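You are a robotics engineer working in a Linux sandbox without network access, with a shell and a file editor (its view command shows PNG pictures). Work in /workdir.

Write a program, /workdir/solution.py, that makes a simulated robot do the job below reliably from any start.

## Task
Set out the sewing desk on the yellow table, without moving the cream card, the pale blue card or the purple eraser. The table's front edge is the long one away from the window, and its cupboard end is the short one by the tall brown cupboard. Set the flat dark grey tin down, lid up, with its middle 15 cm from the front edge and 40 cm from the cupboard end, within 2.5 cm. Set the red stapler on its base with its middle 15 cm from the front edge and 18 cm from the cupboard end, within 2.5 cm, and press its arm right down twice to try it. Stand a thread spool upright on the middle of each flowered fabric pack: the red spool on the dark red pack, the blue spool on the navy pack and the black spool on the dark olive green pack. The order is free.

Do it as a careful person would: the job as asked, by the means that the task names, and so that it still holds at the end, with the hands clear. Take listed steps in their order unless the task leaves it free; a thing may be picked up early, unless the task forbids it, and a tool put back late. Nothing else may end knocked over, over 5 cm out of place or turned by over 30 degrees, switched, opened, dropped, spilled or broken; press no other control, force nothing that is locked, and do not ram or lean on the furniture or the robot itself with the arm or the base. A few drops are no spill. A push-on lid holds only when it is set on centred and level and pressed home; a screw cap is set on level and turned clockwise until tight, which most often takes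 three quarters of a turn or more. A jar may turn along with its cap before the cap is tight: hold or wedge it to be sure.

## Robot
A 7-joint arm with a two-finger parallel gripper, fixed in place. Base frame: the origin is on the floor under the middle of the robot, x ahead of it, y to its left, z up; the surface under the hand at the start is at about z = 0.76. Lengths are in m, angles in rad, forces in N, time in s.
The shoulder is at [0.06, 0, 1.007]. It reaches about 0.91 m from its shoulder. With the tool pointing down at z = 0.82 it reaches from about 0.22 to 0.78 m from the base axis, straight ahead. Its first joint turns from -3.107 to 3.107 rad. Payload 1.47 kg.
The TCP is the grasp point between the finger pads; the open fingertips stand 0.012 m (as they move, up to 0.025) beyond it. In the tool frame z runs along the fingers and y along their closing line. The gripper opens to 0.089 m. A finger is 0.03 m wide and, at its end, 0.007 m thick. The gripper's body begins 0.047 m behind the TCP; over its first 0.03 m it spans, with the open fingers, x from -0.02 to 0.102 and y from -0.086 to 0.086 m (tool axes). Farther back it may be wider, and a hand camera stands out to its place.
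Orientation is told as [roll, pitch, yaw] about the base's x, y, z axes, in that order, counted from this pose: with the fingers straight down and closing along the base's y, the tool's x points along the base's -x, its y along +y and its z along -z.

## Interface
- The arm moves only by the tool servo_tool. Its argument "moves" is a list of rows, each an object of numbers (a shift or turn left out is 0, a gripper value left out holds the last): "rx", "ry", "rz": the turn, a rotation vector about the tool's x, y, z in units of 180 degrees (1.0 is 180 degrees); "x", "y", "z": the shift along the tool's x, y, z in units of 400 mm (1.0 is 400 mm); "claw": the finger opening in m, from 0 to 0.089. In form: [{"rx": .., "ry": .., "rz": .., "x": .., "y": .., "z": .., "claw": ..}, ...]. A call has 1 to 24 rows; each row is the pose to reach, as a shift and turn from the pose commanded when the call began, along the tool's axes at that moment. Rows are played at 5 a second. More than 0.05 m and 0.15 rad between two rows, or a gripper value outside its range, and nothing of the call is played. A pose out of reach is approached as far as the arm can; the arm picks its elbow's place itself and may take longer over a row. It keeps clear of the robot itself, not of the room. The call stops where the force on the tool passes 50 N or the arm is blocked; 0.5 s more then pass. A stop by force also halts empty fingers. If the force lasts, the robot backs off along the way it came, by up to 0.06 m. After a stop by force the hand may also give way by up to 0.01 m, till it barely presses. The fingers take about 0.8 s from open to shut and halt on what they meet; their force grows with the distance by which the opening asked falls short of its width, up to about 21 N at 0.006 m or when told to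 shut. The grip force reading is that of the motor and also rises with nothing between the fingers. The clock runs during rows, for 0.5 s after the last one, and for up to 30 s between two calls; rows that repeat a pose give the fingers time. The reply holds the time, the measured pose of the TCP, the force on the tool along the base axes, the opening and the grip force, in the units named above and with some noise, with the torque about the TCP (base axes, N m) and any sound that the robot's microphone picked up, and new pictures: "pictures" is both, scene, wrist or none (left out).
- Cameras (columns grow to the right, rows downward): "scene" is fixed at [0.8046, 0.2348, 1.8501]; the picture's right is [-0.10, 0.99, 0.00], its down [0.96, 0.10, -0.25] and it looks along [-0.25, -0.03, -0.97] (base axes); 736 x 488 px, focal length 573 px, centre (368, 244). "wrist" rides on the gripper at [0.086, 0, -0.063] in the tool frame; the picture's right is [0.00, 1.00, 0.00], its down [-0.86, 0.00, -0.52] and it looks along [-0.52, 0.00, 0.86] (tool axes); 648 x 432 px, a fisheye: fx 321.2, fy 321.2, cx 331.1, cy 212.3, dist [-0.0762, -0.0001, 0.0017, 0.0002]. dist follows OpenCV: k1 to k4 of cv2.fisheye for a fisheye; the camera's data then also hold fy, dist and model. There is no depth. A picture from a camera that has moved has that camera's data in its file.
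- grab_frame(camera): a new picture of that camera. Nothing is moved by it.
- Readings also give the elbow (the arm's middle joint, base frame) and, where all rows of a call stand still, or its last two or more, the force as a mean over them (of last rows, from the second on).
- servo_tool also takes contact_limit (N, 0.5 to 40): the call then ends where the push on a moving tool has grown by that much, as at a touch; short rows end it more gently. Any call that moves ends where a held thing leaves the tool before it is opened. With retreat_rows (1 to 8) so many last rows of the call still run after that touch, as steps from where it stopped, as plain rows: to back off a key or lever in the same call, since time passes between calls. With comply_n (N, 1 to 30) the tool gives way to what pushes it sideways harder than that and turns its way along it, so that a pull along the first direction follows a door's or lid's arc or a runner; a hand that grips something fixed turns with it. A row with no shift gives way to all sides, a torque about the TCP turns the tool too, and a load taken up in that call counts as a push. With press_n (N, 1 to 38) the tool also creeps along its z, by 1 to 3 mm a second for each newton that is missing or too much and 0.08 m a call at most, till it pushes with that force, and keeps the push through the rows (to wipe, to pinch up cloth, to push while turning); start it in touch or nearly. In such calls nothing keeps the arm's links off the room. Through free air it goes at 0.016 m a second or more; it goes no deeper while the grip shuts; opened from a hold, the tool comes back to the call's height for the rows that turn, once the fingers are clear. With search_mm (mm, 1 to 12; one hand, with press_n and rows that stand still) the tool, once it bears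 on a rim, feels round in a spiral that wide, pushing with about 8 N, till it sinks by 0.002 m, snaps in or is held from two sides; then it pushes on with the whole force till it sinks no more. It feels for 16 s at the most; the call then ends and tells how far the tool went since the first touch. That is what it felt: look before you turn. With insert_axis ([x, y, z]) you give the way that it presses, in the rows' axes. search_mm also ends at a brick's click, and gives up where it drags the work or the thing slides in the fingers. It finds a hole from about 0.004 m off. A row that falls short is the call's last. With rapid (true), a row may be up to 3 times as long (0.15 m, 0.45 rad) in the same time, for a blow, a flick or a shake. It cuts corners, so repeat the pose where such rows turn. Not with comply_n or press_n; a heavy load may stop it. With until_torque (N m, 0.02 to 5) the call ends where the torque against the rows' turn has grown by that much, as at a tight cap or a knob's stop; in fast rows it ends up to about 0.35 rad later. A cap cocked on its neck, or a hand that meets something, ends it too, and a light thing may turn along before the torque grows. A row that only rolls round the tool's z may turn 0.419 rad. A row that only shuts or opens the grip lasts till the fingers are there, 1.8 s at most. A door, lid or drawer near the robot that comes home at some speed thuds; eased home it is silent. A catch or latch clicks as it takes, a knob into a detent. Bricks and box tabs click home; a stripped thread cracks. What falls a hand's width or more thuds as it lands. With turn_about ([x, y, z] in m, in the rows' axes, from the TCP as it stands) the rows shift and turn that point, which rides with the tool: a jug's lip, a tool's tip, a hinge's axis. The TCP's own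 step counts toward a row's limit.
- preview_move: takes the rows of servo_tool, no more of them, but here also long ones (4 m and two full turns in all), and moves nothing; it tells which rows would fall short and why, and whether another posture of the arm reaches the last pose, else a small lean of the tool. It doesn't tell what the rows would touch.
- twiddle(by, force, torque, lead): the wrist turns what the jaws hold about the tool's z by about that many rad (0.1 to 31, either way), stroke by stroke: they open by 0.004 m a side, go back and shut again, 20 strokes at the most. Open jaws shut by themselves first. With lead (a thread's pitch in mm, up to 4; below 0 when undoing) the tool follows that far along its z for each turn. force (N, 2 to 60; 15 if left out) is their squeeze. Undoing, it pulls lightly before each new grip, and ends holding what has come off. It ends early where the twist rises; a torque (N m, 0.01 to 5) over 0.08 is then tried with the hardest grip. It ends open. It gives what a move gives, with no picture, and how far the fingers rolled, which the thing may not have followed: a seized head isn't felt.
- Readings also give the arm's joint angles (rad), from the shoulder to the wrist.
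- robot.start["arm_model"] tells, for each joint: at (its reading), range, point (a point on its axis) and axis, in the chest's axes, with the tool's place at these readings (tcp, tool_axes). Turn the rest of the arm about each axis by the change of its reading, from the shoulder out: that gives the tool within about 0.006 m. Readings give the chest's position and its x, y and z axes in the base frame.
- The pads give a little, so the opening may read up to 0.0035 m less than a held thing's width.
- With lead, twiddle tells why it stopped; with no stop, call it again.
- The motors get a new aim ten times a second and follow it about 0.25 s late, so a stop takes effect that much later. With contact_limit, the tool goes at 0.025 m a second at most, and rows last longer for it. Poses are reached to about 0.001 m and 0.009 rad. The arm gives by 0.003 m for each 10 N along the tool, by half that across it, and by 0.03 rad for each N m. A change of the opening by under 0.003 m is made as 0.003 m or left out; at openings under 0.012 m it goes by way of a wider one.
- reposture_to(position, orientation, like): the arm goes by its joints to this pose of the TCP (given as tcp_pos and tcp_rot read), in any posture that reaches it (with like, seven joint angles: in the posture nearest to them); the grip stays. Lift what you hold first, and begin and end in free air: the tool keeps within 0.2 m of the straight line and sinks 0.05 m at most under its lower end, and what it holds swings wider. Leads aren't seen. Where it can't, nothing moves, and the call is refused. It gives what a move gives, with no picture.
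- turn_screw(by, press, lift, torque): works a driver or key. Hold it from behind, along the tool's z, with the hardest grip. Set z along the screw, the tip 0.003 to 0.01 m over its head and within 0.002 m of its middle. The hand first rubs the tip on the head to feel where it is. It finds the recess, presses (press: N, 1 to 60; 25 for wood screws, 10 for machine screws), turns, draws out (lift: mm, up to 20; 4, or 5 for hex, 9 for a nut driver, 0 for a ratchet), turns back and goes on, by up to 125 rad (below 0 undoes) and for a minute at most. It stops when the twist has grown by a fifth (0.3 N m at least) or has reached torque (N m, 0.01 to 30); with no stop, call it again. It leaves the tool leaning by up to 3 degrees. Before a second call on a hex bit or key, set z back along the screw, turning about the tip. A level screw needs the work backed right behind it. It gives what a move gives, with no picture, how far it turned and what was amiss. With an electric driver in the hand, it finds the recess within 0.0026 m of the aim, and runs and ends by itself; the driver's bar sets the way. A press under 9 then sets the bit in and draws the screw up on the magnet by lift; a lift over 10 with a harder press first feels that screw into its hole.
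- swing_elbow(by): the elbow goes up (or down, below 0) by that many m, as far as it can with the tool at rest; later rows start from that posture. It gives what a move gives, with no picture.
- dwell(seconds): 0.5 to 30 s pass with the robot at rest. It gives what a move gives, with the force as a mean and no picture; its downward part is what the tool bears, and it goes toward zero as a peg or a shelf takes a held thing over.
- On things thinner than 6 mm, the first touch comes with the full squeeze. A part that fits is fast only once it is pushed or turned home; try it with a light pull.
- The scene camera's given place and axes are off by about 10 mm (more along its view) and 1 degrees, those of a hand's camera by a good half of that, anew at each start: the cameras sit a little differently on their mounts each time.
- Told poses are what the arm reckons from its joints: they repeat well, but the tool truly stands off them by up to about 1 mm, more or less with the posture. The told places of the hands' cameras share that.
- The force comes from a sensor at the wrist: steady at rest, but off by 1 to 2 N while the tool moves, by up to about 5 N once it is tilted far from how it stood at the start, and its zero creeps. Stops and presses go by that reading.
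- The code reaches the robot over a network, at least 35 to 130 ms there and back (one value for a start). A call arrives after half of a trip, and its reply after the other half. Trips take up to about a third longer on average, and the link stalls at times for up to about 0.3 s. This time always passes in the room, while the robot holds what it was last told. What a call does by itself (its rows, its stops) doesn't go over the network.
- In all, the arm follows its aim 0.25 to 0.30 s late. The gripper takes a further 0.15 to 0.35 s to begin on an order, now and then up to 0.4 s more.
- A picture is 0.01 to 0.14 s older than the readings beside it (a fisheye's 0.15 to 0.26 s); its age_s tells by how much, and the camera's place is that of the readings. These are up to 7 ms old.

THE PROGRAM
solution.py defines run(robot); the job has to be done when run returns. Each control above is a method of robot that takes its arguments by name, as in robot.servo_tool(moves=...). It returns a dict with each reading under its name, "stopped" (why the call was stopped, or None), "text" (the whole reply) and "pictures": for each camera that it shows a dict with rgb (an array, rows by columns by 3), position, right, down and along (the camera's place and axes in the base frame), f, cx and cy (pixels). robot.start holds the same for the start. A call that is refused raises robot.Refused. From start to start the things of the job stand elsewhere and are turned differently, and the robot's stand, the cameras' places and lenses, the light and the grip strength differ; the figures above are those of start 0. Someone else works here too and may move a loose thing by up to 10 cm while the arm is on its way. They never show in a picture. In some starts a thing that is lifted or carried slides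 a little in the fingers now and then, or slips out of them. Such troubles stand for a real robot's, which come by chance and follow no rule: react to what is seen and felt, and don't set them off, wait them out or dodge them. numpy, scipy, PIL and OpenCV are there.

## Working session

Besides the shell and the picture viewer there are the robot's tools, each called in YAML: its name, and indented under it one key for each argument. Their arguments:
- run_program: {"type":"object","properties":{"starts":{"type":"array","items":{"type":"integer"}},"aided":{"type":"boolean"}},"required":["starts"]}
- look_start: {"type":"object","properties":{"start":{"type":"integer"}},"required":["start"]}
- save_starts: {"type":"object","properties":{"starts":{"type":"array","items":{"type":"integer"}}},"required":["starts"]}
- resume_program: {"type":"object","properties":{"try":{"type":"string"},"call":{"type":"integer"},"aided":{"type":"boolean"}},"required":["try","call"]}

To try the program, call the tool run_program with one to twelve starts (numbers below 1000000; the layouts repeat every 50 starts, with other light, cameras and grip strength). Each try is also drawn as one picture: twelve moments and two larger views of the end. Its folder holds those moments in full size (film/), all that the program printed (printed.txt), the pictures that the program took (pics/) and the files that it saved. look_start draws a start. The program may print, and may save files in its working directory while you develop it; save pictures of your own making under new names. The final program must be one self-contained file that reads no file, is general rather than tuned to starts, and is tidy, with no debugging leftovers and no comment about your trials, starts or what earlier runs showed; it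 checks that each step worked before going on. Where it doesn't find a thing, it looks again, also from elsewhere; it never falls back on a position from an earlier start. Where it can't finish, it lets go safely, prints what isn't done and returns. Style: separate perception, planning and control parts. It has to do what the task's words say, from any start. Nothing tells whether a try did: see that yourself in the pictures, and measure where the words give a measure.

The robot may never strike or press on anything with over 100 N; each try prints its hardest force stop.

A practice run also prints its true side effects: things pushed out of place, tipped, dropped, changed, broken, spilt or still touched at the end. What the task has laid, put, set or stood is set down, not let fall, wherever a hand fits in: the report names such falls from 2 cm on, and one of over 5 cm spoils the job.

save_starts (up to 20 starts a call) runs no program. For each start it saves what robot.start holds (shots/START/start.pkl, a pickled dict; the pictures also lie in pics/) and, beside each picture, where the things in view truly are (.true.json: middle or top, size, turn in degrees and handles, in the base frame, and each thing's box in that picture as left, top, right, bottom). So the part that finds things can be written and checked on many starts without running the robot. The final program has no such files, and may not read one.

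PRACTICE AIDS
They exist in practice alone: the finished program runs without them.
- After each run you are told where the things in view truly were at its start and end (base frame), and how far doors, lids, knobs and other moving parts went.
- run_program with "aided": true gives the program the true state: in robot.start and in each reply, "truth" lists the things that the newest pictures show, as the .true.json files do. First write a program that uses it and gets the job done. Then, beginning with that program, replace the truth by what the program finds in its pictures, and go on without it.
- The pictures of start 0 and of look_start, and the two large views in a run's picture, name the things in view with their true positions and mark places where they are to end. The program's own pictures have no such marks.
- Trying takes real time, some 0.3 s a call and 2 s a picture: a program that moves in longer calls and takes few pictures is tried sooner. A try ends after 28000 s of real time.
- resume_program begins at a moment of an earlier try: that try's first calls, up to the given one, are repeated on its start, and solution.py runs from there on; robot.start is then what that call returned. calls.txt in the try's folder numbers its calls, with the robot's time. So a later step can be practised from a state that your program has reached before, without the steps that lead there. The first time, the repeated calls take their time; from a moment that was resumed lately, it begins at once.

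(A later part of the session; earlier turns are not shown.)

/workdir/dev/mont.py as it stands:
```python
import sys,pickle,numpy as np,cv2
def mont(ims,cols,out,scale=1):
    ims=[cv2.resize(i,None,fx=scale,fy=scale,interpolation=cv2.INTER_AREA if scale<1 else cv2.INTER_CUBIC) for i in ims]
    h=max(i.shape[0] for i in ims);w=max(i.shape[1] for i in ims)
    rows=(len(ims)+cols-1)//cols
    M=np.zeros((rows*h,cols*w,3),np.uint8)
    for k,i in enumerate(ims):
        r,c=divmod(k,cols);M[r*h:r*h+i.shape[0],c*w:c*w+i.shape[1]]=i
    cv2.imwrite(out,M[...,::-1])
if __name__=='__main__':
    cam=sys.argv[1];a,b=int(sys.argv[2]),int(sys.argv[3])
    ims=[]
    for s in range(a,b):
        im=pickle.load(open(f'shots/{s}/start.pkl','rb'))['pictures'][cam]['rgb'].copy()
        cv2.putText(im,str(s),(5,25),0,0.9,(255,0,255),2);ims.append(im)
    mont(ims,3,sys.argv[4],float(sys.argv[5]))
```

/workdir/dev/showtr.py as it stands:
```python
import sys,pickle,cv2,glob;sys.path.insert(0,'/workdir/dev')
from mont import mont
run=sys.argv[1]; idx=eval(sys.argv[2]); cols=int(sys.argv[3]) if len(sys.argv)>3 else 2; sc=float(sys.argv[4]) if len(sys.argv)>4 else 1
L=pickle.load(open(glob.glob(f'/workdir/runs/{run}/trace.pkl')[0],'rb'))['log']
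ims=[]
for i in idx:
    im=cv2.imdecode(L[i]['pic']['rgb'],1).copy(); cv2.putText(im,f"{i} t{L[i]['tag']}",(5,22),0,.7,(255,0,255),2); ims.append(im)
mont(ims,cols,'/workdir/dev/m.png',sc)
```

```bash
cd /workdir; grep -n "q 0.[345]" runs/022_start*/events.txt; grep -n "believable" parts/*.py; cat parts/a_head.py parts/b_view.py
```

```text
runs/022_start612/events.txt:13:[130]   sight stapler pic 20 moved 1.5 q 0.59
runs/022_start632/events.txt:4:[55]   sight red spool pic 11 moved 1.0 q 0.51
runs/022_start632/events.txt:9:[94]   sight stapler pic 15 moved 4.9 q 0.57
runs/022_start632/events.txt:13:[127]   sight stapler pic 20 moved 2.5 q 0.59
runs/022_start632/events.txt:14:[133]   sight stapler pic 21 moved 0.0 q 0.57
runs/022_start639/events.txt:17:[183]   sight stapler pic 30 moved 2.2 q 0.56
runs/022_start645/events.txt:4:[54]   sight red spool pic 11 moved 0.0 q 0.31
runs/022_start645/events.txt:9:[92]   sight stapler pic 15 moved 2.3 q 0.58
runs/022_start645/events.txt:13:[126]   sight stapler pic 20 moved 2.0 q 0.55
runs/022_start645/events.txt:14:[132]   sight stapler pic 21 moved 0.0 q 0.52
runs/022_start647/events.txt:14:[148]   sight stapler pic 21 moved 3.9 q 0.58
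parts/c_things.py:62:    believable: float = 0.3     # the agreement with the pictures from which a fit is believed
parts/c_things.py:138:                 0.008, believable=0.18)
parts/c_things.py:389:            if score > thing.shape.believable and not any(clash(thing, other) for other in found.values()):
parts/c_things.py:415:            if "pack" not in thing.shape.name and agreement(thing, [view]) > thing.shape.believable:
parts/f_job.py:89:        thing, seen = replace(thing, shape=believed.shape), score > believed.shape.believable
"""Sets out the sewing desk: the tin, the stapler (tried twice) and three spools on their fabric packs.

Parts: geometry, perception (pictures -> things), planning (things -> poses and paths),
control (poses -> robot calls) and the job that ties them together. Base frame, metres, radians.
"""
import itertools
from collections import Counter
from contextlib import suppress
from dataclasses import dataclass, replace
from functools import cached_property, partial

import cv2
import numpy as np
from scipy import ndimage
from scipy.optimize import least_squares
from scipy.spatial.transform import Rotation

TABLE_Z = 0.76
SHOULDER = np.array([0.06, 0.0, 1.007])
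UP = np.array([0.0, 0.0, 1.0])


# ======================================================================================
# Geometry
# ======================================================================================

FINGERS_DOWN = np.diag([-1.0, 1.0, -1.0])


def wrap(angle):
    return (angle + np.pi) % (2 * np.pi) - np.pi


def unit(vector):
    return vector / (np.linalg.norm(vector, axis=-1, keepdims=True) + 1e-12)


def direction(angle):
    return np.array([np.cos(angle), np.sin(angle), 0.0])


def bearing(vector):
    return float(np.arctan2(vector[1], vector[0]))


def at_height(point, z):
    return np.array([point[0], point[1], z])


def gap(a, b):
    """Distance between two points as seen from above."""
    return float(np.hypot(a[0] - b[0], a[1] - b[1]))


def turn(rotation_vector):
    return cv2.Rodrigues(np.asarray(rotation_vector, float))[0]


@dataclass(frozen=True)
class Pose:
    """A tool pose. The hand camera is on the side of `heading`; a positive `tilt` points the
    fingers that way and raises the camera; `lean` tips the tool along its closing line."""
    point: np.ndarray
    heading: float
    tilt: float = 0.0
    lean: float = 0.0

    @staticmethod
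    def read(reading):
        roll, pitch, yaw = reading["tcp_rot"]
        return Pose(np.array(reading["tcp_pos"], float), wrap(yaw + np.pi), pitch, roll)

    @property
    def angles(self):
        return [float(self.lean), float(self.tilt), float(wrap(self.heading - np.pi))]

    @cached_property
    def axes(self):
        return Rotation.from_euler("xyz", self.angles).as_matrix() @ FINGERS_DOWN

    @property
    def twist(self):
        """Heading counted from straight outwards; the last joint cannot pass through +-pi."""
        return wrap(self.heading - bearing(self.point))

    def to_base(self, points):
        return self.point + np.asarray(points, float) @ self.axes.T

    def at(self, point):
        return Pose(np.asarray(point, float), self.heading, self.tilt, self.lean)

    def shifted(self, shift):
        return self.at(self.point + shift)

    def raised(self, height):
        return self.shifted(height * UP)

    def backed(self, distance):
        return self.shifted(-distance * self.axes[:, 2])

    def at_height(self, z):
        return self.at(at_height(self.point, z))

    def rows_to(self, other):
        """How many rows it takes at full speed to get to the other pose."""
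        swing = np.hypot(self.toward(other, 1.0).heading - self.heading,
                         abs(other.tilt - self.tilt) + abs(other.lean - self.lean))
        return max(np.linalg.norm(other.point - self.point) / 0.045, swing / 0.135)

    def toward(self, other, share):
        point = self.point + share * (other.point - self.point)
        span = self.twist - other.twist - wrap(bearing(other.point) - bearing(self.point))
        return Pose(point, self.heading - share * span,
                    self.tilt + share * (other.tilt - self.tilt),
                    self.lean + share * (other.lean - self.lean))


class Joints:
    """The arm's kinematics. The arm follows the tool with the least motion of its joints."""

    def __init__(self, start):
        model, chest = start["arm_model"], np.array(start["chest axes"], float)
        self.zero, (self.low, self.high) = np.array(model["at"]), np.array(model["range"]).T
        self.points = start["chest position"] + np.vstack([model["point"], model["tcp"]]) @ chest
        self.axes = unit(np.vstack([model["axis"], model["tool_axes"]])) @ chest

    def place(self, angles):
        """A point on each joint and the TCP; each joint's axis and the tool's three."""
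        points, axes = self.points.copy(), self.axes.copy()
        for k in reversed(range(7)):
            rotation = turn(axes[k] * (angles[k] - self.zero[k])).T
            points[k + 1:] = points[k] + (points[k + 1:] - points[k]) @ rotation
            axes[k + 1:] = axes[k + 1:] @ rotation
        return points, axes

    def toward(self, angles, pose):
        """The angles after one step to the pose, and how far off the tool was before it."""
        points, axes = self.place(angles)
        error = np.append(pose.point - points[7], cv2.Rodrigues(pose.axes @ axes[7:])[0])
        jacobian = np.hstack([np.cross(axes[:7], points[7] - points[:7]), axes[:7]])
        step = jacobian @ np.linalg.solve(jacobian.T @ jacobian + 1e-4 * np.eye(6), error)
        return angles + step * 0.25 / max(np.abs(step).max(), 0.25), np.linalg.norm(error[:3])

    def fresh(self, pose):
        """The angles for a pose near the robot, with the elbow up and the wrist unwound."""
        angles = np.array([bearing(pose.point), -0.8, 0.0, 2.3, 0.0, 1.2, -pose.twist])
        for _ in range(15):
            angles, _ = self.toward(angles, pose)
        return angles


@dataclass(frozen=True)
class Table:
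    """The table's frame: u runs in from the front edge, v along it from the cupboard end."""
    corner: np.ndarray
    angle: float

    @cached_property
    def axes(self):
        return np.array([direction(self.angle), direction(self.angle + np.pi / 2), UP])

    def to_base(self, uvh):
        return self.corner + np.asarray(uvh, float) @ self.axes

    def from_base(self, points):
        return (np.asarray(points, float) - self.corner) @ self.axes.T

    def grid(self, u_range, v_range, step, height=0.0):
        u, v = np.meshgrid(np.arange(*u_range, step), np.arange(*v_range, step), indexing="ij")
        return self.to_base(np.stack([u, v, np.full_like(u, height)], -1))


def block(x, y, z):
    """The corners of a box that spans the given ranges."""
    return np.array(list(itertools.product(x, y, z)), float)


def fingertip_reach(opening):
    """How far the fingertips stand beyond the TCP."""
    return float(np.interp(opening, [0.0, 0.03, 0.06, 0.07, 0.089], [0.0245, 0.0248, 0.021, 0.018, 0.012]))


def finger_parts(opening):
    """Convex parts of both fingers in the tool frame."""
    tip, pad = fingertip_reach(opening), opening / 2
    finger = np.vstack([block((-0.015, 0.015), (pad, pad + 0.007), [tip]),
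                        block((-0.015, 0.015), (pad, pad + 0.018), [tip - 0.042])])
    knuckle = np.vstack([block((-0.016, 0.016), (pad, pad + 0.018), [tip - 0.04]),
                         block((-0.02, 0.02), (pad - 0.004, pad + 0.04), (tip - 0.056, -0.06))])
    return [part * [1, side, 1] for part in (finger, knuckle) for side in (1, -1)]

# ======================================================================================
# Perception: pictures, the table and the cameras' true mounting
# ======================================================================================

CLOTH_TINT = np.array([-0.135, -0.77])      # log(G/R) and log(B/G) of the cloth in white light
SHADES = HIDDEN, CLOTH, WHITE, GREY, DIM, RED, PINK, BLUE, PURPLE, OTHER, MAROON = range(11)
CLOTH_OVERHANG = 0.0025                     # the hem stands this far out from the front edge
WORK_U, WORK_V = (-0.04, 0.72), (-0.04, 1.12)


def tint_of(rgb):
    logs = np.log(rgb + 2.0)
    return np.stack([logs[..., 1] - logs[..., 0], logs[..., 2] - logs[..., 1]], -1)


def shades_of(tint, light, clipped):
    """Sorts pixels by their tint and by their light, which is about 1.15 on the cloth."""
    green, blue = tint[..., 0], tint[..., 1]
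    off_green, off_blue = np.abs(green - CLOTH_TINT[0]), np.abs(blue - CLOTH_TINT[1])
    neutral = (-0.15 < green) & (green < 0.08) & (-0.27 < blue) & (blue < 0.1)
    red, pink = green < 0.4 * np.minimum(blue, 0) - 0.3, (green < -0.1) & (blue > -0.25)
    rules = {
        CLOTH: (off_green < np.where(clipped, 0.16, 0.075)) & (off_blue < 0.32) & (light > 0.52),
        WHITE: neutral & (light > 0.85),
        GREY: neutral,
        PURPLE: (green < -0.1) & (blue > 0.2),
        BLUE: (green > -0.1) & (blue > 0.08) & (light < 0.9),
        MAROON: (red | pink) & (light < 0.62),
        RED: red,
        PINK: pink,
        DIM: (green > -0.35) & (light <= 0.52),
    }
    return np.select(list(rules.values()), list(rules), OTHER).astype(np.uint8)


def disc(radius):
    return cv2.getStructuringElement(cv2.MORPH_ELLIPSE, (2 * radius + 1,) * 2)


def morph(mask, operation, radius):
    return cv2.morphologyEx(mask.astype(np.uint8), operation, disc(radius)) > 0


class View:
    """A picture with its camera model, its colours balanced and scaled on the cloth."""

    def __init__(self, picture, mount_error=np.zeros(6)):
        self.told_place = np.array(picture["position"], float)
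        left, _, right = np.linalg.svd(np.array([picture[k] for k in ("right", "down", "along")], float).T)
        self.told_axes = left @ right
        self.focal = np.array([picture["f"], picture.get("fy", picture["f"])], float)
        self.centre = np.array([picture["cx"], picture["cy"]], float)
        self.fisheye = picture.get("model") == "fisheye"
        self.distortion = np.append(np.asarray(picture["dist"], float)[::-1], 1.0) if self.fisheye else None
        self.remount(mount_error)
        self._balance(np.asarray(picture["rgb"], np.float32))

    def remount(self, error):
        self.place = self.told_place + self.told_axes @ error[:3]
        self.axes = self.told_axes @ turn(error[3:])

    def _balance(self, rgb):
        smooth = cv2.GaussianBlur(rgb, (0, 0), 0.8)
        tint = tint_of(smooth)
        cloth_tint, cloth = CLOTH_TINT, np.ones(rgb.shape[:2], bool)
        for spread in ((0.25, 0.3), (0.1, 0.2), (0.05, 0.15)):
            near = (np.abs(tint - cloth_tint) < spread).all(-1) & (smooth[..., 1] > 50)
            if near.sum() > 500:
                cloth, cloth_tint = near, np.median(tint[near], axis=0)
        cast = cloth_tint - CLOTH_TINT
        gains = np.exp([cast[0], 0.0, -cast[1]]) / np.median(smooth[..., 1][cloth])
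        self.colour = (rgb * gains).astype(np.float32)
        self.shades = shades_of(tint - cast, (smooth * gains).max(-1), smooth[..., 0] > 245)
        self.size = np.array(rgb.shape[1::-1])
        if self.fisheye:
            rows, cols = np.indices(rgb.shape[:2])
            self.shades[np.hypot(cols - self.centre[0], rows - self.centre[1]) > 0.97 * self.focal[0]] = HIDDEN

    @property
    def cloth(self):
        return self.shades == CLOTH

    def hide(self, points, margin=3):
        """Marks what lies behind the convex hull of the points as not seen."""
        hull = cv2.convexHull(np.round(self.project(points)).astype(np.int32))
        cv2.fillConvexPoly(self.shades, hull, HIDDEN)
        cv2.polylines(self.shades, [hull], True, HIDDEN, 2 * margin)

    def hide_robot(self, tool, opening, elbow):
        for part in finger_parts(opening):
            self.hide(tool.to_base(part), 8 if self.fisheye else 3)
        if self.fisheye:
            self.shades[int(self.centre[1] + 0.56 * self.focal[1]):] = HIDDEN
            return
        ball = 0.075 * unit(block((-1, 0, 1), (-1, 0, 1), (-1, 0, 1)))
        joints = [SHOULDER, elbow, tool.to_base([0, 0, -0.25]), tool.to_base([0.02, 0, -0.09])]
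        for a, b in zip(joints, joints[1:]):
            self.hide(np.vstack([a + ball, b + ball]))

    def project(self, points):
        local = (points - self.place) @ self.axes
        if not self.fisheye:
            return self.centre + self.focal * local[..., :2] / np.maximum(local[..., 2:], 1e-3)
        radius = np.hypot(local[..., 0], local[..., 1]) + 1e-12
        angle = np.arctan2(radius, local[..., 2])
        bent = angle * np.polyval(self.distortion, np.minimum(angle, 1.6) ** 2)
        return self.centre + self.focal * local[..., :2] * (bent / radius)[..., None]

    def rays(self, pixels):
        flat = (np.asarray(pixels, float) - self.centre) / self.focal
        if not self.fisheye:
            return unit(np.concatenate([flat, np.ones_like(flat[..., :1])], -1)) @ self.axes.T
        bent = np.linalg.norm(flat, axis=-1, keepdims=True) + 1e-12
        angle = bent
        for _ in range(6):
            angle = bent / np.polyval(self.distortion, angle ** 2)
        return np.concatenate([flat * np.sin(angle) / bent, np.cos(angle)], -1) @ self.axes.T

    def ground(self, pixels, z=TABLE_Z):
        rays = self.rays(pixels)
        return self.place + rays * ((z - self.place[2]) / np.minimum(rays[..., 2:], -0.05))

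    def sample(self, image, points):
        """Values of `image` where the points show; zero outside the picture."""
        pixels = self.project(points).astype(np.float32)
        rows = pixels.reshape(-1, pixels.shape[-2], 2)
        values = cv2.remap(image.astype(np.float32, copy=False), rows, None, cv2.INTER_LINEAR)
        return values.reshape(pixels.shape[:-1] + image.shape[2:])

    def shades_at(self, points):
        pixels = self.project(points).astype(np.float32)
        rows = pixels.reshape(-1, pixels.shape[-2], 2)
        return cv2.remap(self.shades, rows, None, cv2.INTER_NEAREST).reshape(pixels.shape[:-1])

    def steepness(self, points):
        """Sine of the angle at which the camera looks down on the points."""
        return unit(self.place - points)[..., 2]


def outline_of_cloth(view):
    """Points on the table's plane where the cloth ends within the picture."""
    cloth = morph(view.cloth, cv2.MORPH_OPEN, 3)
    contours = cv2.findContours(cloth.astype(np.uint8), cv2.RETR_EXTERNAL, cv2.CHAIN_APPROX_NONE)[0]
    pixels = [c[:, 0] for c in contours if cv2.contourArea(c) > 0.02 * cloth.size]
    if not pixels:
        return np.empty((0, 3))
    pixels = np.concatenate(pixels)
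    points = view.ground(pixels[((pixels > 2) & (pixels < view.size - 3)).all(1)])
    return points[view.steepness(points) > 0.55]


def find_table(views):
    """The front edge is the straight bound of the cloth that faces the robot; seen from
    there, the cupboard end is the bound to the right. None if either doesn't show."""
    points = np.concatenate([outline_of_cloth(view) for view in views])
    if len(points) < 200:
        return None

    def bound(angle):
        depth = points @ direction(angle)
        counts, edges = np.histogram(depth, depth.min() + np.arange(0, 0.08, 0.004))
        counts = np.convolve(counts, [1, 1, 1], "same")
        return edges[counts.argmax()] + 0.002, counts.max()

    fits = [(angle, *bound(angle), *bound(angle + np.pi / 2)) for angle in np.radians(np.arange(-90, 90, 0.5))]
    fits = [fit for fit in fits if fit[1] > 0.05 and fit[2] > 80 and fit[4] > 30]
    if not fits:
        return None
    angle, front, _, end, _ = max(fits, key=lambda fit: fit[2] + fit[4])
    return Table(front * direction(angle) + end * direction(angle + np.pi / 2) + TABLE_Z * UP, angle)


def edge_points(view, table, across):
    """Places (u, v) on the front edge (across=0) or the cupboard end (across=1)."""
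    along = np.arange(0.05, (0.95, 0.32)[across], 0.004)
    offsets = np.arange(-0.035, 0.035, 0.0005)
    uvh = np.zeros((len(along), len(offsets), 3))
    uvh[..., across], uvh[..., 1 - across] = offsets, along[:, None]
    points = table.to_base(uvh)
    cloth = view.sample(view.cloth, points) > 0.5
    light = view.sample(view.colour[..., 1], points)
    inward = table.from_base(view.place)[across]
    found = []
    for row, steep in enumerate(view.steepness(points[:, len(offsets) // 2])):
        first = cloth[row].argmax()
        if steep < 0.7 or inward < 0 or not 12 < first < len(offsets) - 24 or not cloth[row, first:first + 24].all():
            continue
        profile = light[row, first - 12:first + 12]
        outer, inner = profile[:4].mean(), profile[-6:].mean()
        if outer > 0.6 * inner:
            continue
        rise = np.clip((profile - outer) / (inner - outer), 0, 1)
        place = np.empty(2)
        place[across], place[1 - across] = offsets[first + 12] - 0.0005 * (rise.sum() + 0.5), along[row]
        found.append(place)
    return np.reshape(found, (-1, 2))


def refine_table(table, views):
    """Fits the two edges to calibrated close views. None if they show too little of one."""
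    front, end = (np.concatenate([edge_points(view, table, k) for view in views]) for k in (0, 1))
    if len(front) < 60 or len(end) < 20:
        return None

    def misfit(x):
        return np.concatenate([front[:, 0] + x[2] * front[:, 1] - x[0], end[:, 1] - x[2] * end[:, 0] - x[1]])

    u, v, angle = least_squares(misfit, [np.median(front[:, 0]), np.median(end[:, 1]), 0.0],
                                loss="soft_l1", f_scale=0.0005).x
    return Table(table.to_base([u + CLOTH_OVERHANG, v, 0.0]), table.angle + angle)


def weave_matches(views, table, reach):
    """Pixel pairs that show the same spot of the cloth's weave in two views."""
    step, half = 0.0015, 16
    grid = table.grid(WORK_U, WORK_V, step)
    weaves, bare = [], []
    for view in views:
        light = np.log(view.sample(view.colour[..., :2].sum(-1), grid) + 0.05)
        weaves.append(cv2.GaussianBlur(light, (0, 0), 1.0) - cv2.GaussianBlur(light, (0, 0), 4.0))
        cloth = view.sample(view.cloth, grid) * (view.steepness(grid) > 0.62)
        bare.append(cv2.blur(cloth.astype(np.float32), (2 * half + 8,) * 2) > 0.98)

    def peak(a, b, c):
        return 0.5 * (a - c) / (a - 2 * b + c - 1e-9)

    matches, wide = [], half + reach
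    spots = list(itertools.product(*(range(wide, n - wide - 1, 24) for n in grid.shape[:2])))
    for i, j in itertools.combinations(range(len(views)), 2):
        here, there = [], []
        for a, b in spots:
            if not (bare[i][a, b] and bare[j][a, b]):
                continue
            scores = cv2.matchTemplate(weaves[j][a - wide:a + wide + 1, b - wide:b + wide + 1],
                                       weaves[i][a - half:a + half + 1, b - half:b + half + 1], cv2.TM_CCOEFF_NORMED)
            row, col = np.unravel_index(scores.argmax(), scores.shape)
            if scores[row, col] > 0.55 and 0 < min(row, col) and max(row, col) < 2 * reach:
                shift = [row - reach + peak(*scores[row - 1:row + 2, col]),
                         col - reach + peak(*scores[row, col - 1:col + 2]), 0.0]
                here.append(grid[a, b])
                there.append(grid[a, b] + step * np.array(shift) @ table.axes)
        if here:
            matches.append((i, j, views[i].project(np.array(here)), views[j].project(np.array(there))))
    return matches


def calibrate(views, table):
    """Finds how both cameras truly sit, so that all views agree on the cloth, and corrects the views."""
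    errors = np.zeros(12)
    likely = np.array([0.006] * 3 + [0.01] * 3 + [0.012] * 3 + [0.02] * 3)

    def remount(x):
        for view in views:
            view.remount(x[:6] if view.fisheye else x[6:])

    for reach in (26, 5):
        matches = weave_matches(views, table, reach)

        def misfit(x):
            remount(x)
            return np.concatenate([1000 * (views[i].ground(a) - views[j].ground(b))[:, :2].ravel()
                                   for i, j, a, b in matches] + [x / likely])

        errors = least_squares(misfit, errors, loss="soft_l1", f_scale=0.5, x_scale=0.01).x
        remount(errors)
    return {"wrist": errors[:6], "scene": errors[6:]}
```

```bash
cd /workdir; cat parts/c_things.py
```

```text
# ======================================================================================
# Perception: the things, found by laying their shapes over the pictures
# ======================================================================================

SPOOL_RADIUS, SPOOL_HEIGHT = 0.014, 0.043


def oblong(x_range, y_range):
    return block(x_range, y_range, [0])[[0, 1, 3, 2], :2]


def circle(radius):
    return np.array([radius * direction(angle)[:2] for angle in np.linspace(0, 2 * np.pi, 16, endpoint=False)])


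def prism(outline, *heights):
    """Points round a convex outline at the given heights, close enough to follow a fisheye's curves."""
    outline = np.asarray(outline, float)
    rim = np.vstack([np.linspace(a, b, int(gap(a, b) / 0.03) + 1, endpoint=False)
                     for a, b in zip(outline, np.roll(outline, -1, axis=0))])
    return np.vstack([np.column_stack([rim, np.full(len(rim), z)]) for z in heights])


@dataclass(frozen=True)
class Part:
    """A convex piece of a shape, with the shades that it shows and those that it may show."""
    points: np.ndarray
    weight: float
    shows: tuple
    may_show: tuple = ()

    @property
    def main(self):
        return self.weight >= 0.3 and bool(self.shows)

    @cached_property
    def liking(self):
        liking = np.full(len(SHADES), -1.0)
        liking[[HIDDEN, *self.may_show]], liking[list(self.shows)] = 0.0, 1.0
        return liking


def all_but(*shades):
    return tuple(shade for shade in SHADES if shade not in shades)


def surround(points, margin, weight=0.35):
    """The band round a thing, where the cloth should show again."""
    return Part(points + margin * np.sign(points - points.mean(0)) * [1, 1, 0], weight, (CLOTH,), (OTHER, WHITE))


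@dataclass(frozen=True, eq=False)
class Shape:
    """The surround, then the parts from the lowest up, about the middle of the foot; x is the long way."""
    name: str
    parts: list
    top: float
    turns: float = 2 * np.pi
    lying: bool = False
    believable: float = 0.3     # the agreement with the pictures from which a fit is believed

    @cached_property
    def points(self):
        return np.vstack([part.points for part in self.parts[1:]])

    @cached_property
    def extent(self):
        """Half the length, half the width and the height that the thing may take up."""
        return np.abs(self.points).max(0) + (0.012 if "pack" in self.name else 0.001)


def tin_shape():
    tin = np.vstack([prism(oblong((-0.06, 0.06), (-0.0285, 0.0285)), 0.0),
                     prism(oblong((-0.063, 0.063), (-0.032, 0.032)), 0.024, 0.033)])
    return Shape("tin", [surround(tin, 0.009, 0.5), Part(tin, 0.5, (GREY, DIM), (WHITE, OTHER))], 0.033, np.pi)


def stapler_shape():
    """The head, which is the higher end, is at +x."""
    sections = [(0.065, 0.014, 0.043, 0.055), (0.05, 0.0175, 0.041, 0.054),
                (0.0, 0.0175, 0.034, 0.051), (-0.07, 0.014, 0.025, 0.0405)]
    arm = np.vstack([block([x], (-half, half), (low, high)) for x, half, low, high in sections])
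    base = prism(oblong((-0.074, 0.074), (-0.018, 0.018)), 0.0, 0.008)
    return Shape("stapler", [surround(np.vstack([base, arm]), 0.008, 0.2),
                             Part(np.vstack([base, arm]), 0.25, (GREY, DIM), all_but(RED)),
                             Part(arm, 0.55, (RED, PINK, MAROON), (WHITE, GREY))], 0.048)


def eraser_shape():
    rubber = prism(oblong((-0.03, 0.03), (-0.01, 0.01)), 0.0, 0.012)
    sleeve = prism(oblong((-0.03, 0.009), (-0.01, 0.01)), 0.0, 0.012)
    return Shape("eraser", [surround(rubber, 0.008, 0.2),
                            Part(rubber, 0.25, (WHITE,), (GREY, OTHER, PINK)),
                            Part(sleeve, 0.55, (PURPLE,), (PINK, WHITE, GREY, RED, MAROON, OTHER))], 0.012)


def spool_shapes(name, thread):
    """A spool that stands and one that lies. Its head is the end with the hole, and lies at +x."""
    def drum(radius, *heights):
        return prism(circle(radius), *heights)

    def laid(points):
        return np.column_stack([points[:, 2] - SPOOL_HEIGHT / 2, points[:, 1], points[:, 0] + SPOOL_RADIUS])

    foot, reel, head = drum(0.0135, 0.0, 0.003), drum(0.0115, 0.003, 0.04), drum(0.0135, 0.04, SPOOL_HEIGHT)
    pale = tuple({OTHER, PINK, GREY} - set(thread))
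    dull, not_white = all_but(CLOTH, RED, BLUE, PURPLE), all_but(WHITE)
    standing = [Part(drum(0.021, SPOOL_HEIGHT), 0.5, (), not_white),
                Part(foot, 0.05, (WHITE, GREY), (*pale, DIM)),
                Part(reel, 0.35, thread, dull),
                Part(head, 0.5, (WHITE,), pale),
                Part(drum(0.0025, SPOOL_HEIGHT), 0.1, all_but(HIDDEN, CLOTH, WHITE), (WHITE,))]
    lying = [Part(laid(drum(0.021, -0.008, 0.051)), 0.5, (), not_white),
             Part(laid(foot), 0.3, (WHITE,), pale),
             Part(laid(reel), 0.5, thread, dull),
             Part(laid(head), 0.3, (WHITE,), pale)]
    return [Shape(name, standing, SPOOL_HEIGHT, 0.0), Shape(name, lying, SPOOL_RADIUS, np.pi, lying=True)]


def close_up(shape):
    """The shape as it looks from close by, where the hand shades what is white and the cloth tints it."""
    def dimmed(part):
        if shape.lying:
            return Part(part.points, 0.25, (WHITE, OTHER), (CLOTH, GREY, PINK))
        return replace(part, may_show=(*part.may_show, GREY))

    return replace(shape, parts=[dimmed(part) if part.shows == (WHITE,) else part for part in shape.parts])


def pack_shape(name, outline, label, shade):
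    """The folded fabric and the price label, in mm from the middle of the clear sleeve."""
    fabric = prism(np.array(outline) / 1000, 0.008)
    return Shape(name, [surround(fabric, 0.008, 0.3),
                        Part(fabric, 0.55, (shade,), all_but(CLOTH)),
                        Part(prism(oblong(*label) / 1000, 0.008), 0.15, (WHITE,), (OTHER, GREY, BLUE, PINK))],
                 0.008, believable=0.18)


SHAPES = {
    "tin": [tin_shape()],
    "stapler": [stapler_shape()],
    "eraser": [eraser_shape()],
    "red spool": spool_shapes("red spool", (RED, MAROON)),
    "blue spool": spool_shapes("blue spool", (BLUE,)),
    "black spool": spool_shapes("black spool", (DIM, GREY)),
    "red pack": [pack_shape("red pack", [(-50, 63), (33, 58), (45, -66), (-43, -65)],
                            ((-23, 6), (24, 52)), MAROON)],
    "navy pack": [pack_shape("navy pack", [(-60, 57), (54, 58), (66, -42), (63, -74), (-45, -62), (-59, -9)],
                             ((-39, -9), (27, 46)), BLUE)],
    "olive pack": [pack_shape("olive pack", [(-57, 9), (6, 29), (58, 25), (56, -62), (-44, -62)],
                              ((-33, -5), (-27, -4)), DIM)],
}


@dataclass(frozen=True)
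class Thing:
    """A shape at a place, which is the middle of its foot. A positive pitch raises its +x end."""
    shape: Shape
    place: np.ndarray
    yaw: float = 0.0
    pitch: float = 0.0

    @cached_property
    def axes(self):
        return turn(self.yaw * UP) @ turn([0.0, -self.pitch, 0.0])

    def to_base(self, points):
        return self.place + np.asarray(points, float) @ self.axes.T

    def from_base(self, points):
        return (np.asarray(points, float) - self.place) @ self.axes

    @property
    def points(self):
        return self.to_base(self.shape.points)

    def distance(self, points):
        """How far the points are from the box round the thing; below 0 inside it."""
        local = self.from_base(points)
        beyond = np.concatenate([np.abs(local[..., :2]), local[..., 2:]], -1) - self.shape.extent
        return np.linalg.norm(np.maximum(beyond, 0), axis=-1) + np.minimum(beyond.max(-1), 0)

    def shifted(self, change):
        return Thing(self.shape, self.place + change[:3], self.yaw + change[3], self.pitch + change[4])

    def end_for_end(self):
        return Thing(self.shape, self.place, self.yaw + np.pi, -self.pitch)


def overlay(thing, view):
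    """Counts, part by part, the pixels of each shade that the thing would cover."""
    parts = thing.shape.parts
    pixels = view.project(thing.to_base(np.vstack([part.points for part in parts]))).clip(-300, 1100)
    low, high = np.floor(pixels.min(0)).astype(int), np.ceil(pixels.max(0)).astype(int) + 1
    canvas = np.zeros((high - low)[::-1], np.uint8)
    corners = np.round((pixels - low) * 16).astype(np.int32)
    pieces = list(enumerate(np.split(corners, np.cumsum([len(part.points) for part in parts])[:-1]), 1))
    if thing.shape.lying and thing.from_base(view.place)[0] < 0:
        pieces[1:] = pieces[:0:-1]
    for number, piece in pieces:
        cv2.fillConvexPoly(canvas, cv2.convexHull(piece), number * len(SHADES), shift=4)
    first, last = np.clip(low, 0, view.size), np.clip(high, 0, view.size)
    (x0, y0), (x1, y1) = first - low, last - low
    if (last > first).all():
        canvas[y0:y1, x0:x1] += view.shades[first[1]:last[1], first[0]:last[0]]
    counts = np.bincount(canvas.ravel(), minlength=(len(parts) + 1) * len(SHADES))
    return counts.reshape(-1, len(SHADES))[1:]


def seen_share(thing, view):
    if view.steepness(thing.place) < 0.45 and gap(view.place, thing.place) > 0.15:
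        return 0.0
    counts = overlay(thing, view)[1:].sum(0)
    return 1.0 - counts[HIDDEN] / max(counts.sum(), 1)


def has_left(thing, view):
    """Whether the view shows bare cloth where the thing is believed to be."""
    counts = overlay(thing, view)[1:].sum(0)
    return view.steepness(thing.place) > 0.6 and counts[CLOTH] > 0.2 * counts.sum()


def likeness(thing, views):
    """A measure that is highest where the thing lies right over its pictures."""
    shares = sum(counts / max(counts.sum(), 1) for counts in (overlay(thing, view) for view in views)) / len(views)
    return sum(part.weight * part.liking @ share / (share.sum() + 0.002)
               for part, share in zip(thing.shape.parts, shares))


def agreement(thing, views):
    """How well the pictures bear the thing out, from -1 to 1: the weighted mean over its parts,
    but not much more than the worst of the main parts. A part of which little shows counts less."""
    counts = sum(overlay(thing, view) for view in views)
    mean, weights, worst = 0.0, 1e-6, 1.0
    for part, own in zip(thing.shape.parts, counts):
        seen = own.sum() - own[HIDDEN]
        score = part.liking @ own / max(seen, 1)
        sure = min(seen / (0.12 * counts.sum() + 1 if part.main else 1), 1.0)
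        mean += sure * part.weight * score
        weights += sure * part.weight * bool(part.shows)
        if part.main:
            worst = min(worst, 1 - sure * (1 - score))
    return min(mean / weights, worst + 0.1)


def fit(thing, views, heights=None, least_seen=0.6):
    """Shifts and turns the thing till it agrees best with the views that show it; `heights` is
    the range in which its foot may rise or sink. Returns it with its agreement."""
    views = [view for view in views if seen_share(thing, view) > least_seen]
    if not views:
        return thing, -1.0
    along_x, along_y, _, yawing, pitching = np.eye(5)
    moves, radius = [along_x, along_y], np.abs(thing.shape.points[:, :2]).max()
    if thing.shape.turns:
        moves.append(yawing / radius)
    if heights:
        sight = np.mean([(view.place - thing.place) / (view.place - thing.place)[2] for view in views], axis=0)
        moves.append(np.append(sight, [0.0, 0.0]))
    if heights and thing.shape.lying:
        moves.append(pitching / radius - SPOOL_RADIUS / radius * np.append(-thing.axes[:, 0], [0.0, 0.0]))
    best, step = likeness(thing, views), 0.004
    for _ in range(40):
        before = best
        for move, sign in itertools.product(moves, (1, -1)):
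            trial = thing.shifted(sign * step * move)
            if heights and not heights[0] <= trial.place[2] <= heights[1]:
                continue
            score = likeness(trial, views)
            if score > best:
                thing, best = trial, score
        if best == before:
            step /= 2
            if step < 0.0004:
                break
    return thing, agreement(thing, views)


def shows_hole(spool, view):
    """Whether a spot near the middle of a lying spool's +x end is darker than all round it."""
    steps = np.arange(-0.005, 0.0051, 0.0005)
    spots = block([SPOOL_HEIGHT / 2], steps, SPOOL_RADIUS + steps)[:, None]
    light = np.log(cv2.GaussianBlur(view.colour[..., :2].sum(-1), (0, 0), 0.8) + 0.02)
    core, ring = (view.sample(light, spool.to_base(spots + np.insert(circle(radius), 0, 0.0, axis=1)))
                  for radius in (0.001, 0.0055))
    return (ring.min(1) - core.mean(1)).max() > 0.08


class Plan:
    """The table from above: how often the views show each shade at a spot and a height."""
    STEP = 0.003

    def __init__(self, table, views):
        self.table, self.views, self.layers = table, views, {}

    def layer(self, height):
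        if height not in self.layers:
            grid = self.table.grid(WORK_U, WORK_V, self.STEP, height)
            votes = sum(np.eye(len(SHADES), dtype=np.float32)[view.shades_at(grid) * (view.steepness(grid) > 0.5)]
                        for view in self.views)
            self.layers[height] = votes / (votes[..., 1:].sum(-1, keepdims=True) + 0.2)
        return self.layers[height]

    def spots(self):
        return self.table.grid(WORK_U, WORK_V, self.STEP)

    def on_cloth(self, shape):
        """Spots on the table with a fair share of bare cloth round such a shape."""
        width = int((2 * np.abs(shape.points[:, :2]).max() + 0.05) / self.STEP)
        inside = (self.table.from_base(self.spots())[..., :2] > 0).all(-1)
        return inside & (cv2.blur(self.layer(0.0)[..., CLOTH], (width, width)) > 0.2)

    def around(self, points, radius):
        near = np.zeros(self.spots().shape[:2], bool)
        for point in points:
            near |= np.linalg.norm((self.spots() - point)[..., :2], axis=-1) < radius
        return near

    def proposals(self, shape, foot, region, count):
        """The places in the region and the turns at which the shape's view from above matches best."""
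        layer = self.layer(round(foot + shape.top, 3))
        likes = [layer @ part.liking.astype(np.float32) for part in shape.parts]
        half = int(max(np.linalg.norm(part.points[:, :2], axis=1).max() for part in shape.parts) / self.STEP) + 1
        yaws = np.arange(0, shape.turns or 0.1, np.pi / 12)
        scores = np.zeros((len(yaws), *layer.shape[:2]), np.float32)
        for score, yaw in zip(scores, yaws):
            canvas = np.zeros((2 * half + 1,) * 2, np.uint8)
            for number, part in enumerate(shape.parts, 1):
                cells = Thing(shape, np.zeros(3), yaw).to_base(part.points)[:, 1::-1] / self.STEP + half
                cv2.fillConvexPoly(canvas, cv2.convexHull(np.round(cells).astype(np.int32)), number)
            worst = 1.0
            for number, (part, like) in enumerate(zip(shape.parts, likes), 1):
                kernel = np.float32(canvas == number)
                if kernel.sum() > 8:
                    match = cv2.filter2D(like, -1, kernel / kernel.sum(), borderType=cv2.BORDER_CONSTANT)
                    score += part.weight * match
                    worst = np.minimum(worst, match) if part.main else worst
            score += np.minimum(worst, 0.25)
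        best, found = np.where(region, scores.max(0), -9.0), []
        while len(found) < count and best.max() > -9.0:
            row, col = np.unravel_index(best.argmax(), best.shape)
            place = self.table.to_base([WORK_U[0] + row * self.STEP, WORK_V[0] + col * self.STEP, foot])
            found.append(Thing(shape, place, self.table.angle + yaws[scores[:, row, col].argmax()]))
            cv2.circle(best, (int(col), int(row)), 8, -9.0, -1)
        return found


def heights_of(shape):
    """The range of heights at which the foot of such a thing may rest."""
    if "spool" in shape.name:
        return TABLE_Z - 0.001, TABLE_Z + 0.03
    return (TABLE_Z - 0.004, TABLE_Z + 0.01) if "pack" in shape.name else None


def candidates(name, plan, supports=(), believed=None):
    """The best fits of a thing anywhere on the table, each with its agreement. A spool is also
    sought higher up, round the `supports`."""
    rough = [believed] if believed else []
    for shape in SHAPES[name]:
        if "spool" in name:
            rough += plan.proposals(shape, 0.0, plan.on_cloth(shape), 5)
            rough += plan.proposals(shape, 0.014, plan.around(supports, 0.09), 5)
        else:
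            rough += plan.proposals(shape, 0.0, plan.on_cloth(shape), 3)
    if name == "stapler":
        rough += [thing.end_for_end() for thing in rough]
    views = plan.views
    rough.sort(key=lambda thing: -agreement(thing, [v for v in views if seen_share(thing, v) > 0.6] or views))
    return [fit(thing, views, heights=heights_of(thing.shape)) for thing in rough[:4]]


def clash(one, other):
    """Whether two things are too near for both to be there. Any thing may stand on a pack."""
    packs = ["pack" in thing.shape.name for thing in (one, other)]
    if any(packs):
        return all(packs) and gap(one.place, other.place) < 0.04
    return min(one.distance(other.place), other.distance(one.place)) < 0.005


def find_things(plan, believed, near=()):
    """All known things that the views show, by name. Each spot goes to the thing that fits it best.
    A spool may stand on a pack, or on anything flat `near` the given points."""
    found = {}

    def settle(names, supports=()):
        fits = [each for name in names for each in candidates(name, plan, supports, believed.get(name))]
        for thing, score in sorted(fits, key=lambda each: -each[1]):
            if score > thing.shape.believable and not any(clash(thing, other) for other in found.values()):
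                found.setdefault(thing.shape.name, thing)

    settle([name for name in SHAPES if "spool" not in name])
    packs = [thing.place for name, thing in found.items() if "pack" in name]
    settle([name for name in SHAPES if "spool" in name], [*packs, *near, plan.table.corner])
    return found


# ======================================================================================
# Perception: whatever else stands on the table
# ======================================================================================

def silhouette(points, view):
    mask = np.zeros(view.shades.shape, np.uint8)
    corners = np.round(view.project(points).clip(-300, 1100)).astype(np.int32)
    return cv2.fillConvexPoly(mask, cv2.convexHull(corners), 1) > 0


def clear_pixels(view, things):
    """Pixels that show the cloth or one of the known things, with nothing in front."""
    known, whole = np.zeros((2, *view.shades.shape), bool)
    for thing in things:
        if view.steepness(thing.place) > 0.3:
            outline = silhouette(thing.to_base(thing.shape.parts[0].points), view) | silhouette(thing.points, view)
            known |= outline
            if "pack" not in thing.shape.name and agreement(thing, [view]) > thing.shape.believable:
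                whole |= outline & (view.shades != HIDDEN)
    known = morph(known, cv2.MORPH_DILATE, 3)
    dark = np.isin(view.shades, (DIM, RED, MAROON, BLUE, PURPLE))
    clear = view.cloth | whole | (known & dark)
    glints = known & ~morph(morph(~clear, cv2.MORPH_OPEN, 3), cv2.MORPH_DILATE, 2)
    clear = morph(clear | glints, cv2.MORPH_OPEN, 2)
    patches, count = ndimage.label(~clear & (view.shades != HIDDEN))
    explained = ndimage.mean(known, patches, np.arange(count + 1)) > 0.6
    specks = np.bincount(patches.ravel()) < 40
    return clear | (patches > 0) & (specks[patches] | explained[patches] & known)


class Clutter:
    """The space over the table through which no view sees clearly: all that is not a known thing."""
    STEP, HEIGHT, FLAT, OVERHANG = 0.008, 0.32, 0.012, 10

    def __init__(self, table, views, things):
        self.table = table
        clears = [clear_pixels(view, things) for view in views]
        floor = table.grid(WORK_U, WORK_V, self.STEP)
        self.covered = ~self._seen_through(views, clears, floor)
        self.covered[table.from_base(floor)[..., 0] < 0.004] = False
        flat = self._flat_patches(views, clears, floor)
        clears = [morph(clear, cv2.MORPH_ERODE, 3 if view.fisheye else 2) for view, clear in zip(views, clears)]
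        standing = self.covered & ~flat
        reach = morph(standing, cv2.MORPH_DILATE, self.OVERHANG)
        layers = []
        for height in np.arange(0, self.HEIGHT, self.STEP):
            held_up = ndimage.binary_dilation(standing, np.ones((3, 3))) & reach
            standing = held_up & ~self._seen_through(views, clears, floor + height * UP)
            layers.append(standing | (flat & (height <= self.FLAT)))
        self.filled = np.stack(layers, -1)
        self.distances = ndimage.distance_transform_edt(np.pad(~self.filled, [(0, 0), (0, 0), (0, 20)],
                                                               constant_values=True)) * self.STEP

    @staticmethod
    def _seen_through(views, clears, points):
        return np.any([view.sample(clear, points) > 0.5 for view, clear in zip(views, clears)], axis=0)

    def _flat_patches(self, views, clears, floor):
        """Patches, such as cards, that hide no cloth round them from any side. Marks them as clear."""
        patches, count = ndimage.label(self.covered)
        flat = np.zeros_like(self.covered)
        bare = self._seen_through(views, [view.cloth for view in views], floor)
        bare &= ~morph(self.covered, cv2.MORPH_DILATE, 1) & (self.table.from_base(floor)[..., 0] > 0.004)
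        for patch in (patches == number for number in range(1, count + 1)):
            band = floor[morph(patch, cv2.MORPH_DILATE, 3) & bare][None]
            if not band.size or patch.sum() * self.STEP ** 2 > 0.035:
                continue
            shares = {}
            for index, (view, clear) in enumerate(zip(views, clears)):
                if (view.shades_at(band) != HIDDEN).mean() > 0.9 and view.steepness(band).mean() > 0.55:
                    shares[index] = view.sample(clear | (view.shades == HIDDEN), band).mean()
            if len(shares) >= 2 and np.percentile(list(shares.values()), 25) > 0.8:
                flat |= patch
                for index in (index for index, share in shares.items() if share > 0.8):
                    clears[index] |= silhouette(floor[morph(patch, cv2.MORPH_DILATE, 1)], views[index])
        return flat

    def distance(self, points):
        cells = (self.table.from_base(points) - [WORK_U[0], WORK_V[0], 0.0]) / self.STEP
        outside = np.maximum(-cells[..., 0], 0) * self.STEP
        return outside + ndimage.map_coordinates(self.distances, np.moveaxis(cells, -1, 0), order=1, mode="nearest")


@dataclass
class Scene:
    """What is believed to be on the table."""
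    table: Table
    things: dict
    clutter: Clutter

    def distance(self, points, but):
        """How far the points are from the nearest known thing, leaving out those named."""
        return np.min([np.ones(points.shape[:-1])]
                      + [thing.distance(points) for name, thing in self.things.items() if name not in but], axis=0)


def read_scene(table, views, believed, near):
    things = find_things(Plan(table, views), believed, near)
    return Scene(table, things, Clutter(table, views, list(things.values())))
```

```bash
cd /workdir; cat dev/t_sight.py; cat dev/lib.py | head -60; python3 dev/showtr.py 022_start645 "[9,11]" 2 1; cp dev/m.png dev/m1.png; python3 dev/showtr.py 022_start632 "[9,11]" 2 1; python3 -c "
import cv2,numpy as np
cv2.imwrite('dev/m.png',np.vstack([cv2.imread('dev/m1.png'),cv2.imread('dev/m.png')]))"
```

```text
import sys,re;sys.path.insert(0,'/workdir/dev')
from lib import *
load_parts(globals(),'abcd')
NM={'tin':'button tin','stapler':'stapler'}
R={}
for f in sorted(glob.glob('/workdir/runs/*/events.txt')):
    run=f.split('/')[-2]
    if len(sys.argv)>1 and not any(a in run for a in sys.argv[1:]): continue
    ev=re.findall(r'sight (.*) pic (\d+) moved (\S+) q (\S+)',open(f).read())
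    if not ev: continue
    L,T,V,TH,looks,calls=trace(globals(),run)
    for n,i,m,q in ev:
        i=int(i); tr=[t for t in L[i]['truth'] or [] if t['name']==NM.get(n,'thread spool')]
        if not tr or float(q)<.15: continue
        P=Pose.read(L[i]['reading']); t=min(tr,key=lambda t:np.linalg.norm((np.array(t['centre'])-P.point)@P.axes[:,:2]))
        lying=t['tilt']>45
        th=Thing(SHAPES[n][int(lying)],at_height(t['centre'],t['foot_top_z'][0]),np.radians(t['yaw']+180))
        v=V(i); g,s=fit(th,[v],least_seen=.2)
        R.setdefault(n,[]).append((round(float(s),2),q,run[4:],i,round(1000*gap(g.place,th.place),1),round(float(seen_share(th,v)),2)))
for n,r in R.items(): print(n,len(r),sorted(r)[:4],'\n   err',sorted(r,key=lambda x:-x[4])[:3])
import glob,pickle,sys,time,os
sys.path.insert(0,'/workdir/dev')
from mont import mont
def load_parts(g,names=None):
    for f in sorted(glob.glob('/workdir/parts/*.py')):
        if names is None or os.path.basename(f)[0] in names:
            exec(compile(open(f).read(),f,'exec'),g)
STARTS=[0,1,3,4,6,7,8,10,11,12,13,14]
def log(s,run='010'): return pickle.load(open(glob.glob(f'/workdir/runs/{run}_start{s}/**/log.pkl',recursive=True)[0],'rb'))
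def setup(g,s,run='010'):
    import numpy as np
    L=log(s,run); err=pickle.load(open('/workdir/dev/cal.pkl','rb'))[s]
    tt=[t for l in L for t in l['truth'] if t['name']=='yellow table'][0]; an=np.radians(tt['yaw']+90)
    T=g['Table'](np.array(tt['top'])-0.16*g['direction'](an)-0.86*g['direction'](an+np.pi/2),an)
    def V(i):
        v=g['View'](L[i]['pic'],err[L[i]['cam']]); r=L[i].get('reading')
        if r: v.hide_robot(g['Pose'].read(r),r['gripper_width'],np.array(r['elbow']))
        return v
    return L,T,V
PAL=[(255,0,255),(230,200,60),(255,255,255),(110,110,110),(50,60,10),(220,0,0),(255,150,170),(20,50,220),(140,0,200),(0,200,160),(110,0,20)]
def shadeim(v):
    import numpy as np
    return np.array(PAL,np.uint8)[v.shades]

def trace(g,run):
    import numpy as np,cv2
    d=pickle.load(open(glob.glob(f'/workdir/runs/{run}/trace.pkl')[0],'rb')); L=d['log']
    looks=[i for i,l in enumerate(L) if 'things' in l]; err=L[looks[0]]['err']; T=g['Table'](*L[looks[0]]['table'])
    def V(i):
        v=g['View'](dict(L[i]['pic'],rgb=cv2.imdecode(L[i]['pic']['rgb'],1)),err[L[i]['cam']]); r=L[i]['reading']
        v.hide_robot(g['Pose'].read(r),r['gripper_width'],np.array(r['elbow'])); return v
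    def TH(k=0): return {n:g['Thing'](g['SHAPES'][n][a],p,y) for n,(a,p,y) in L[looks[k]]['things'].items()}
    return L,T,V,TH,looks,d['calls']
```

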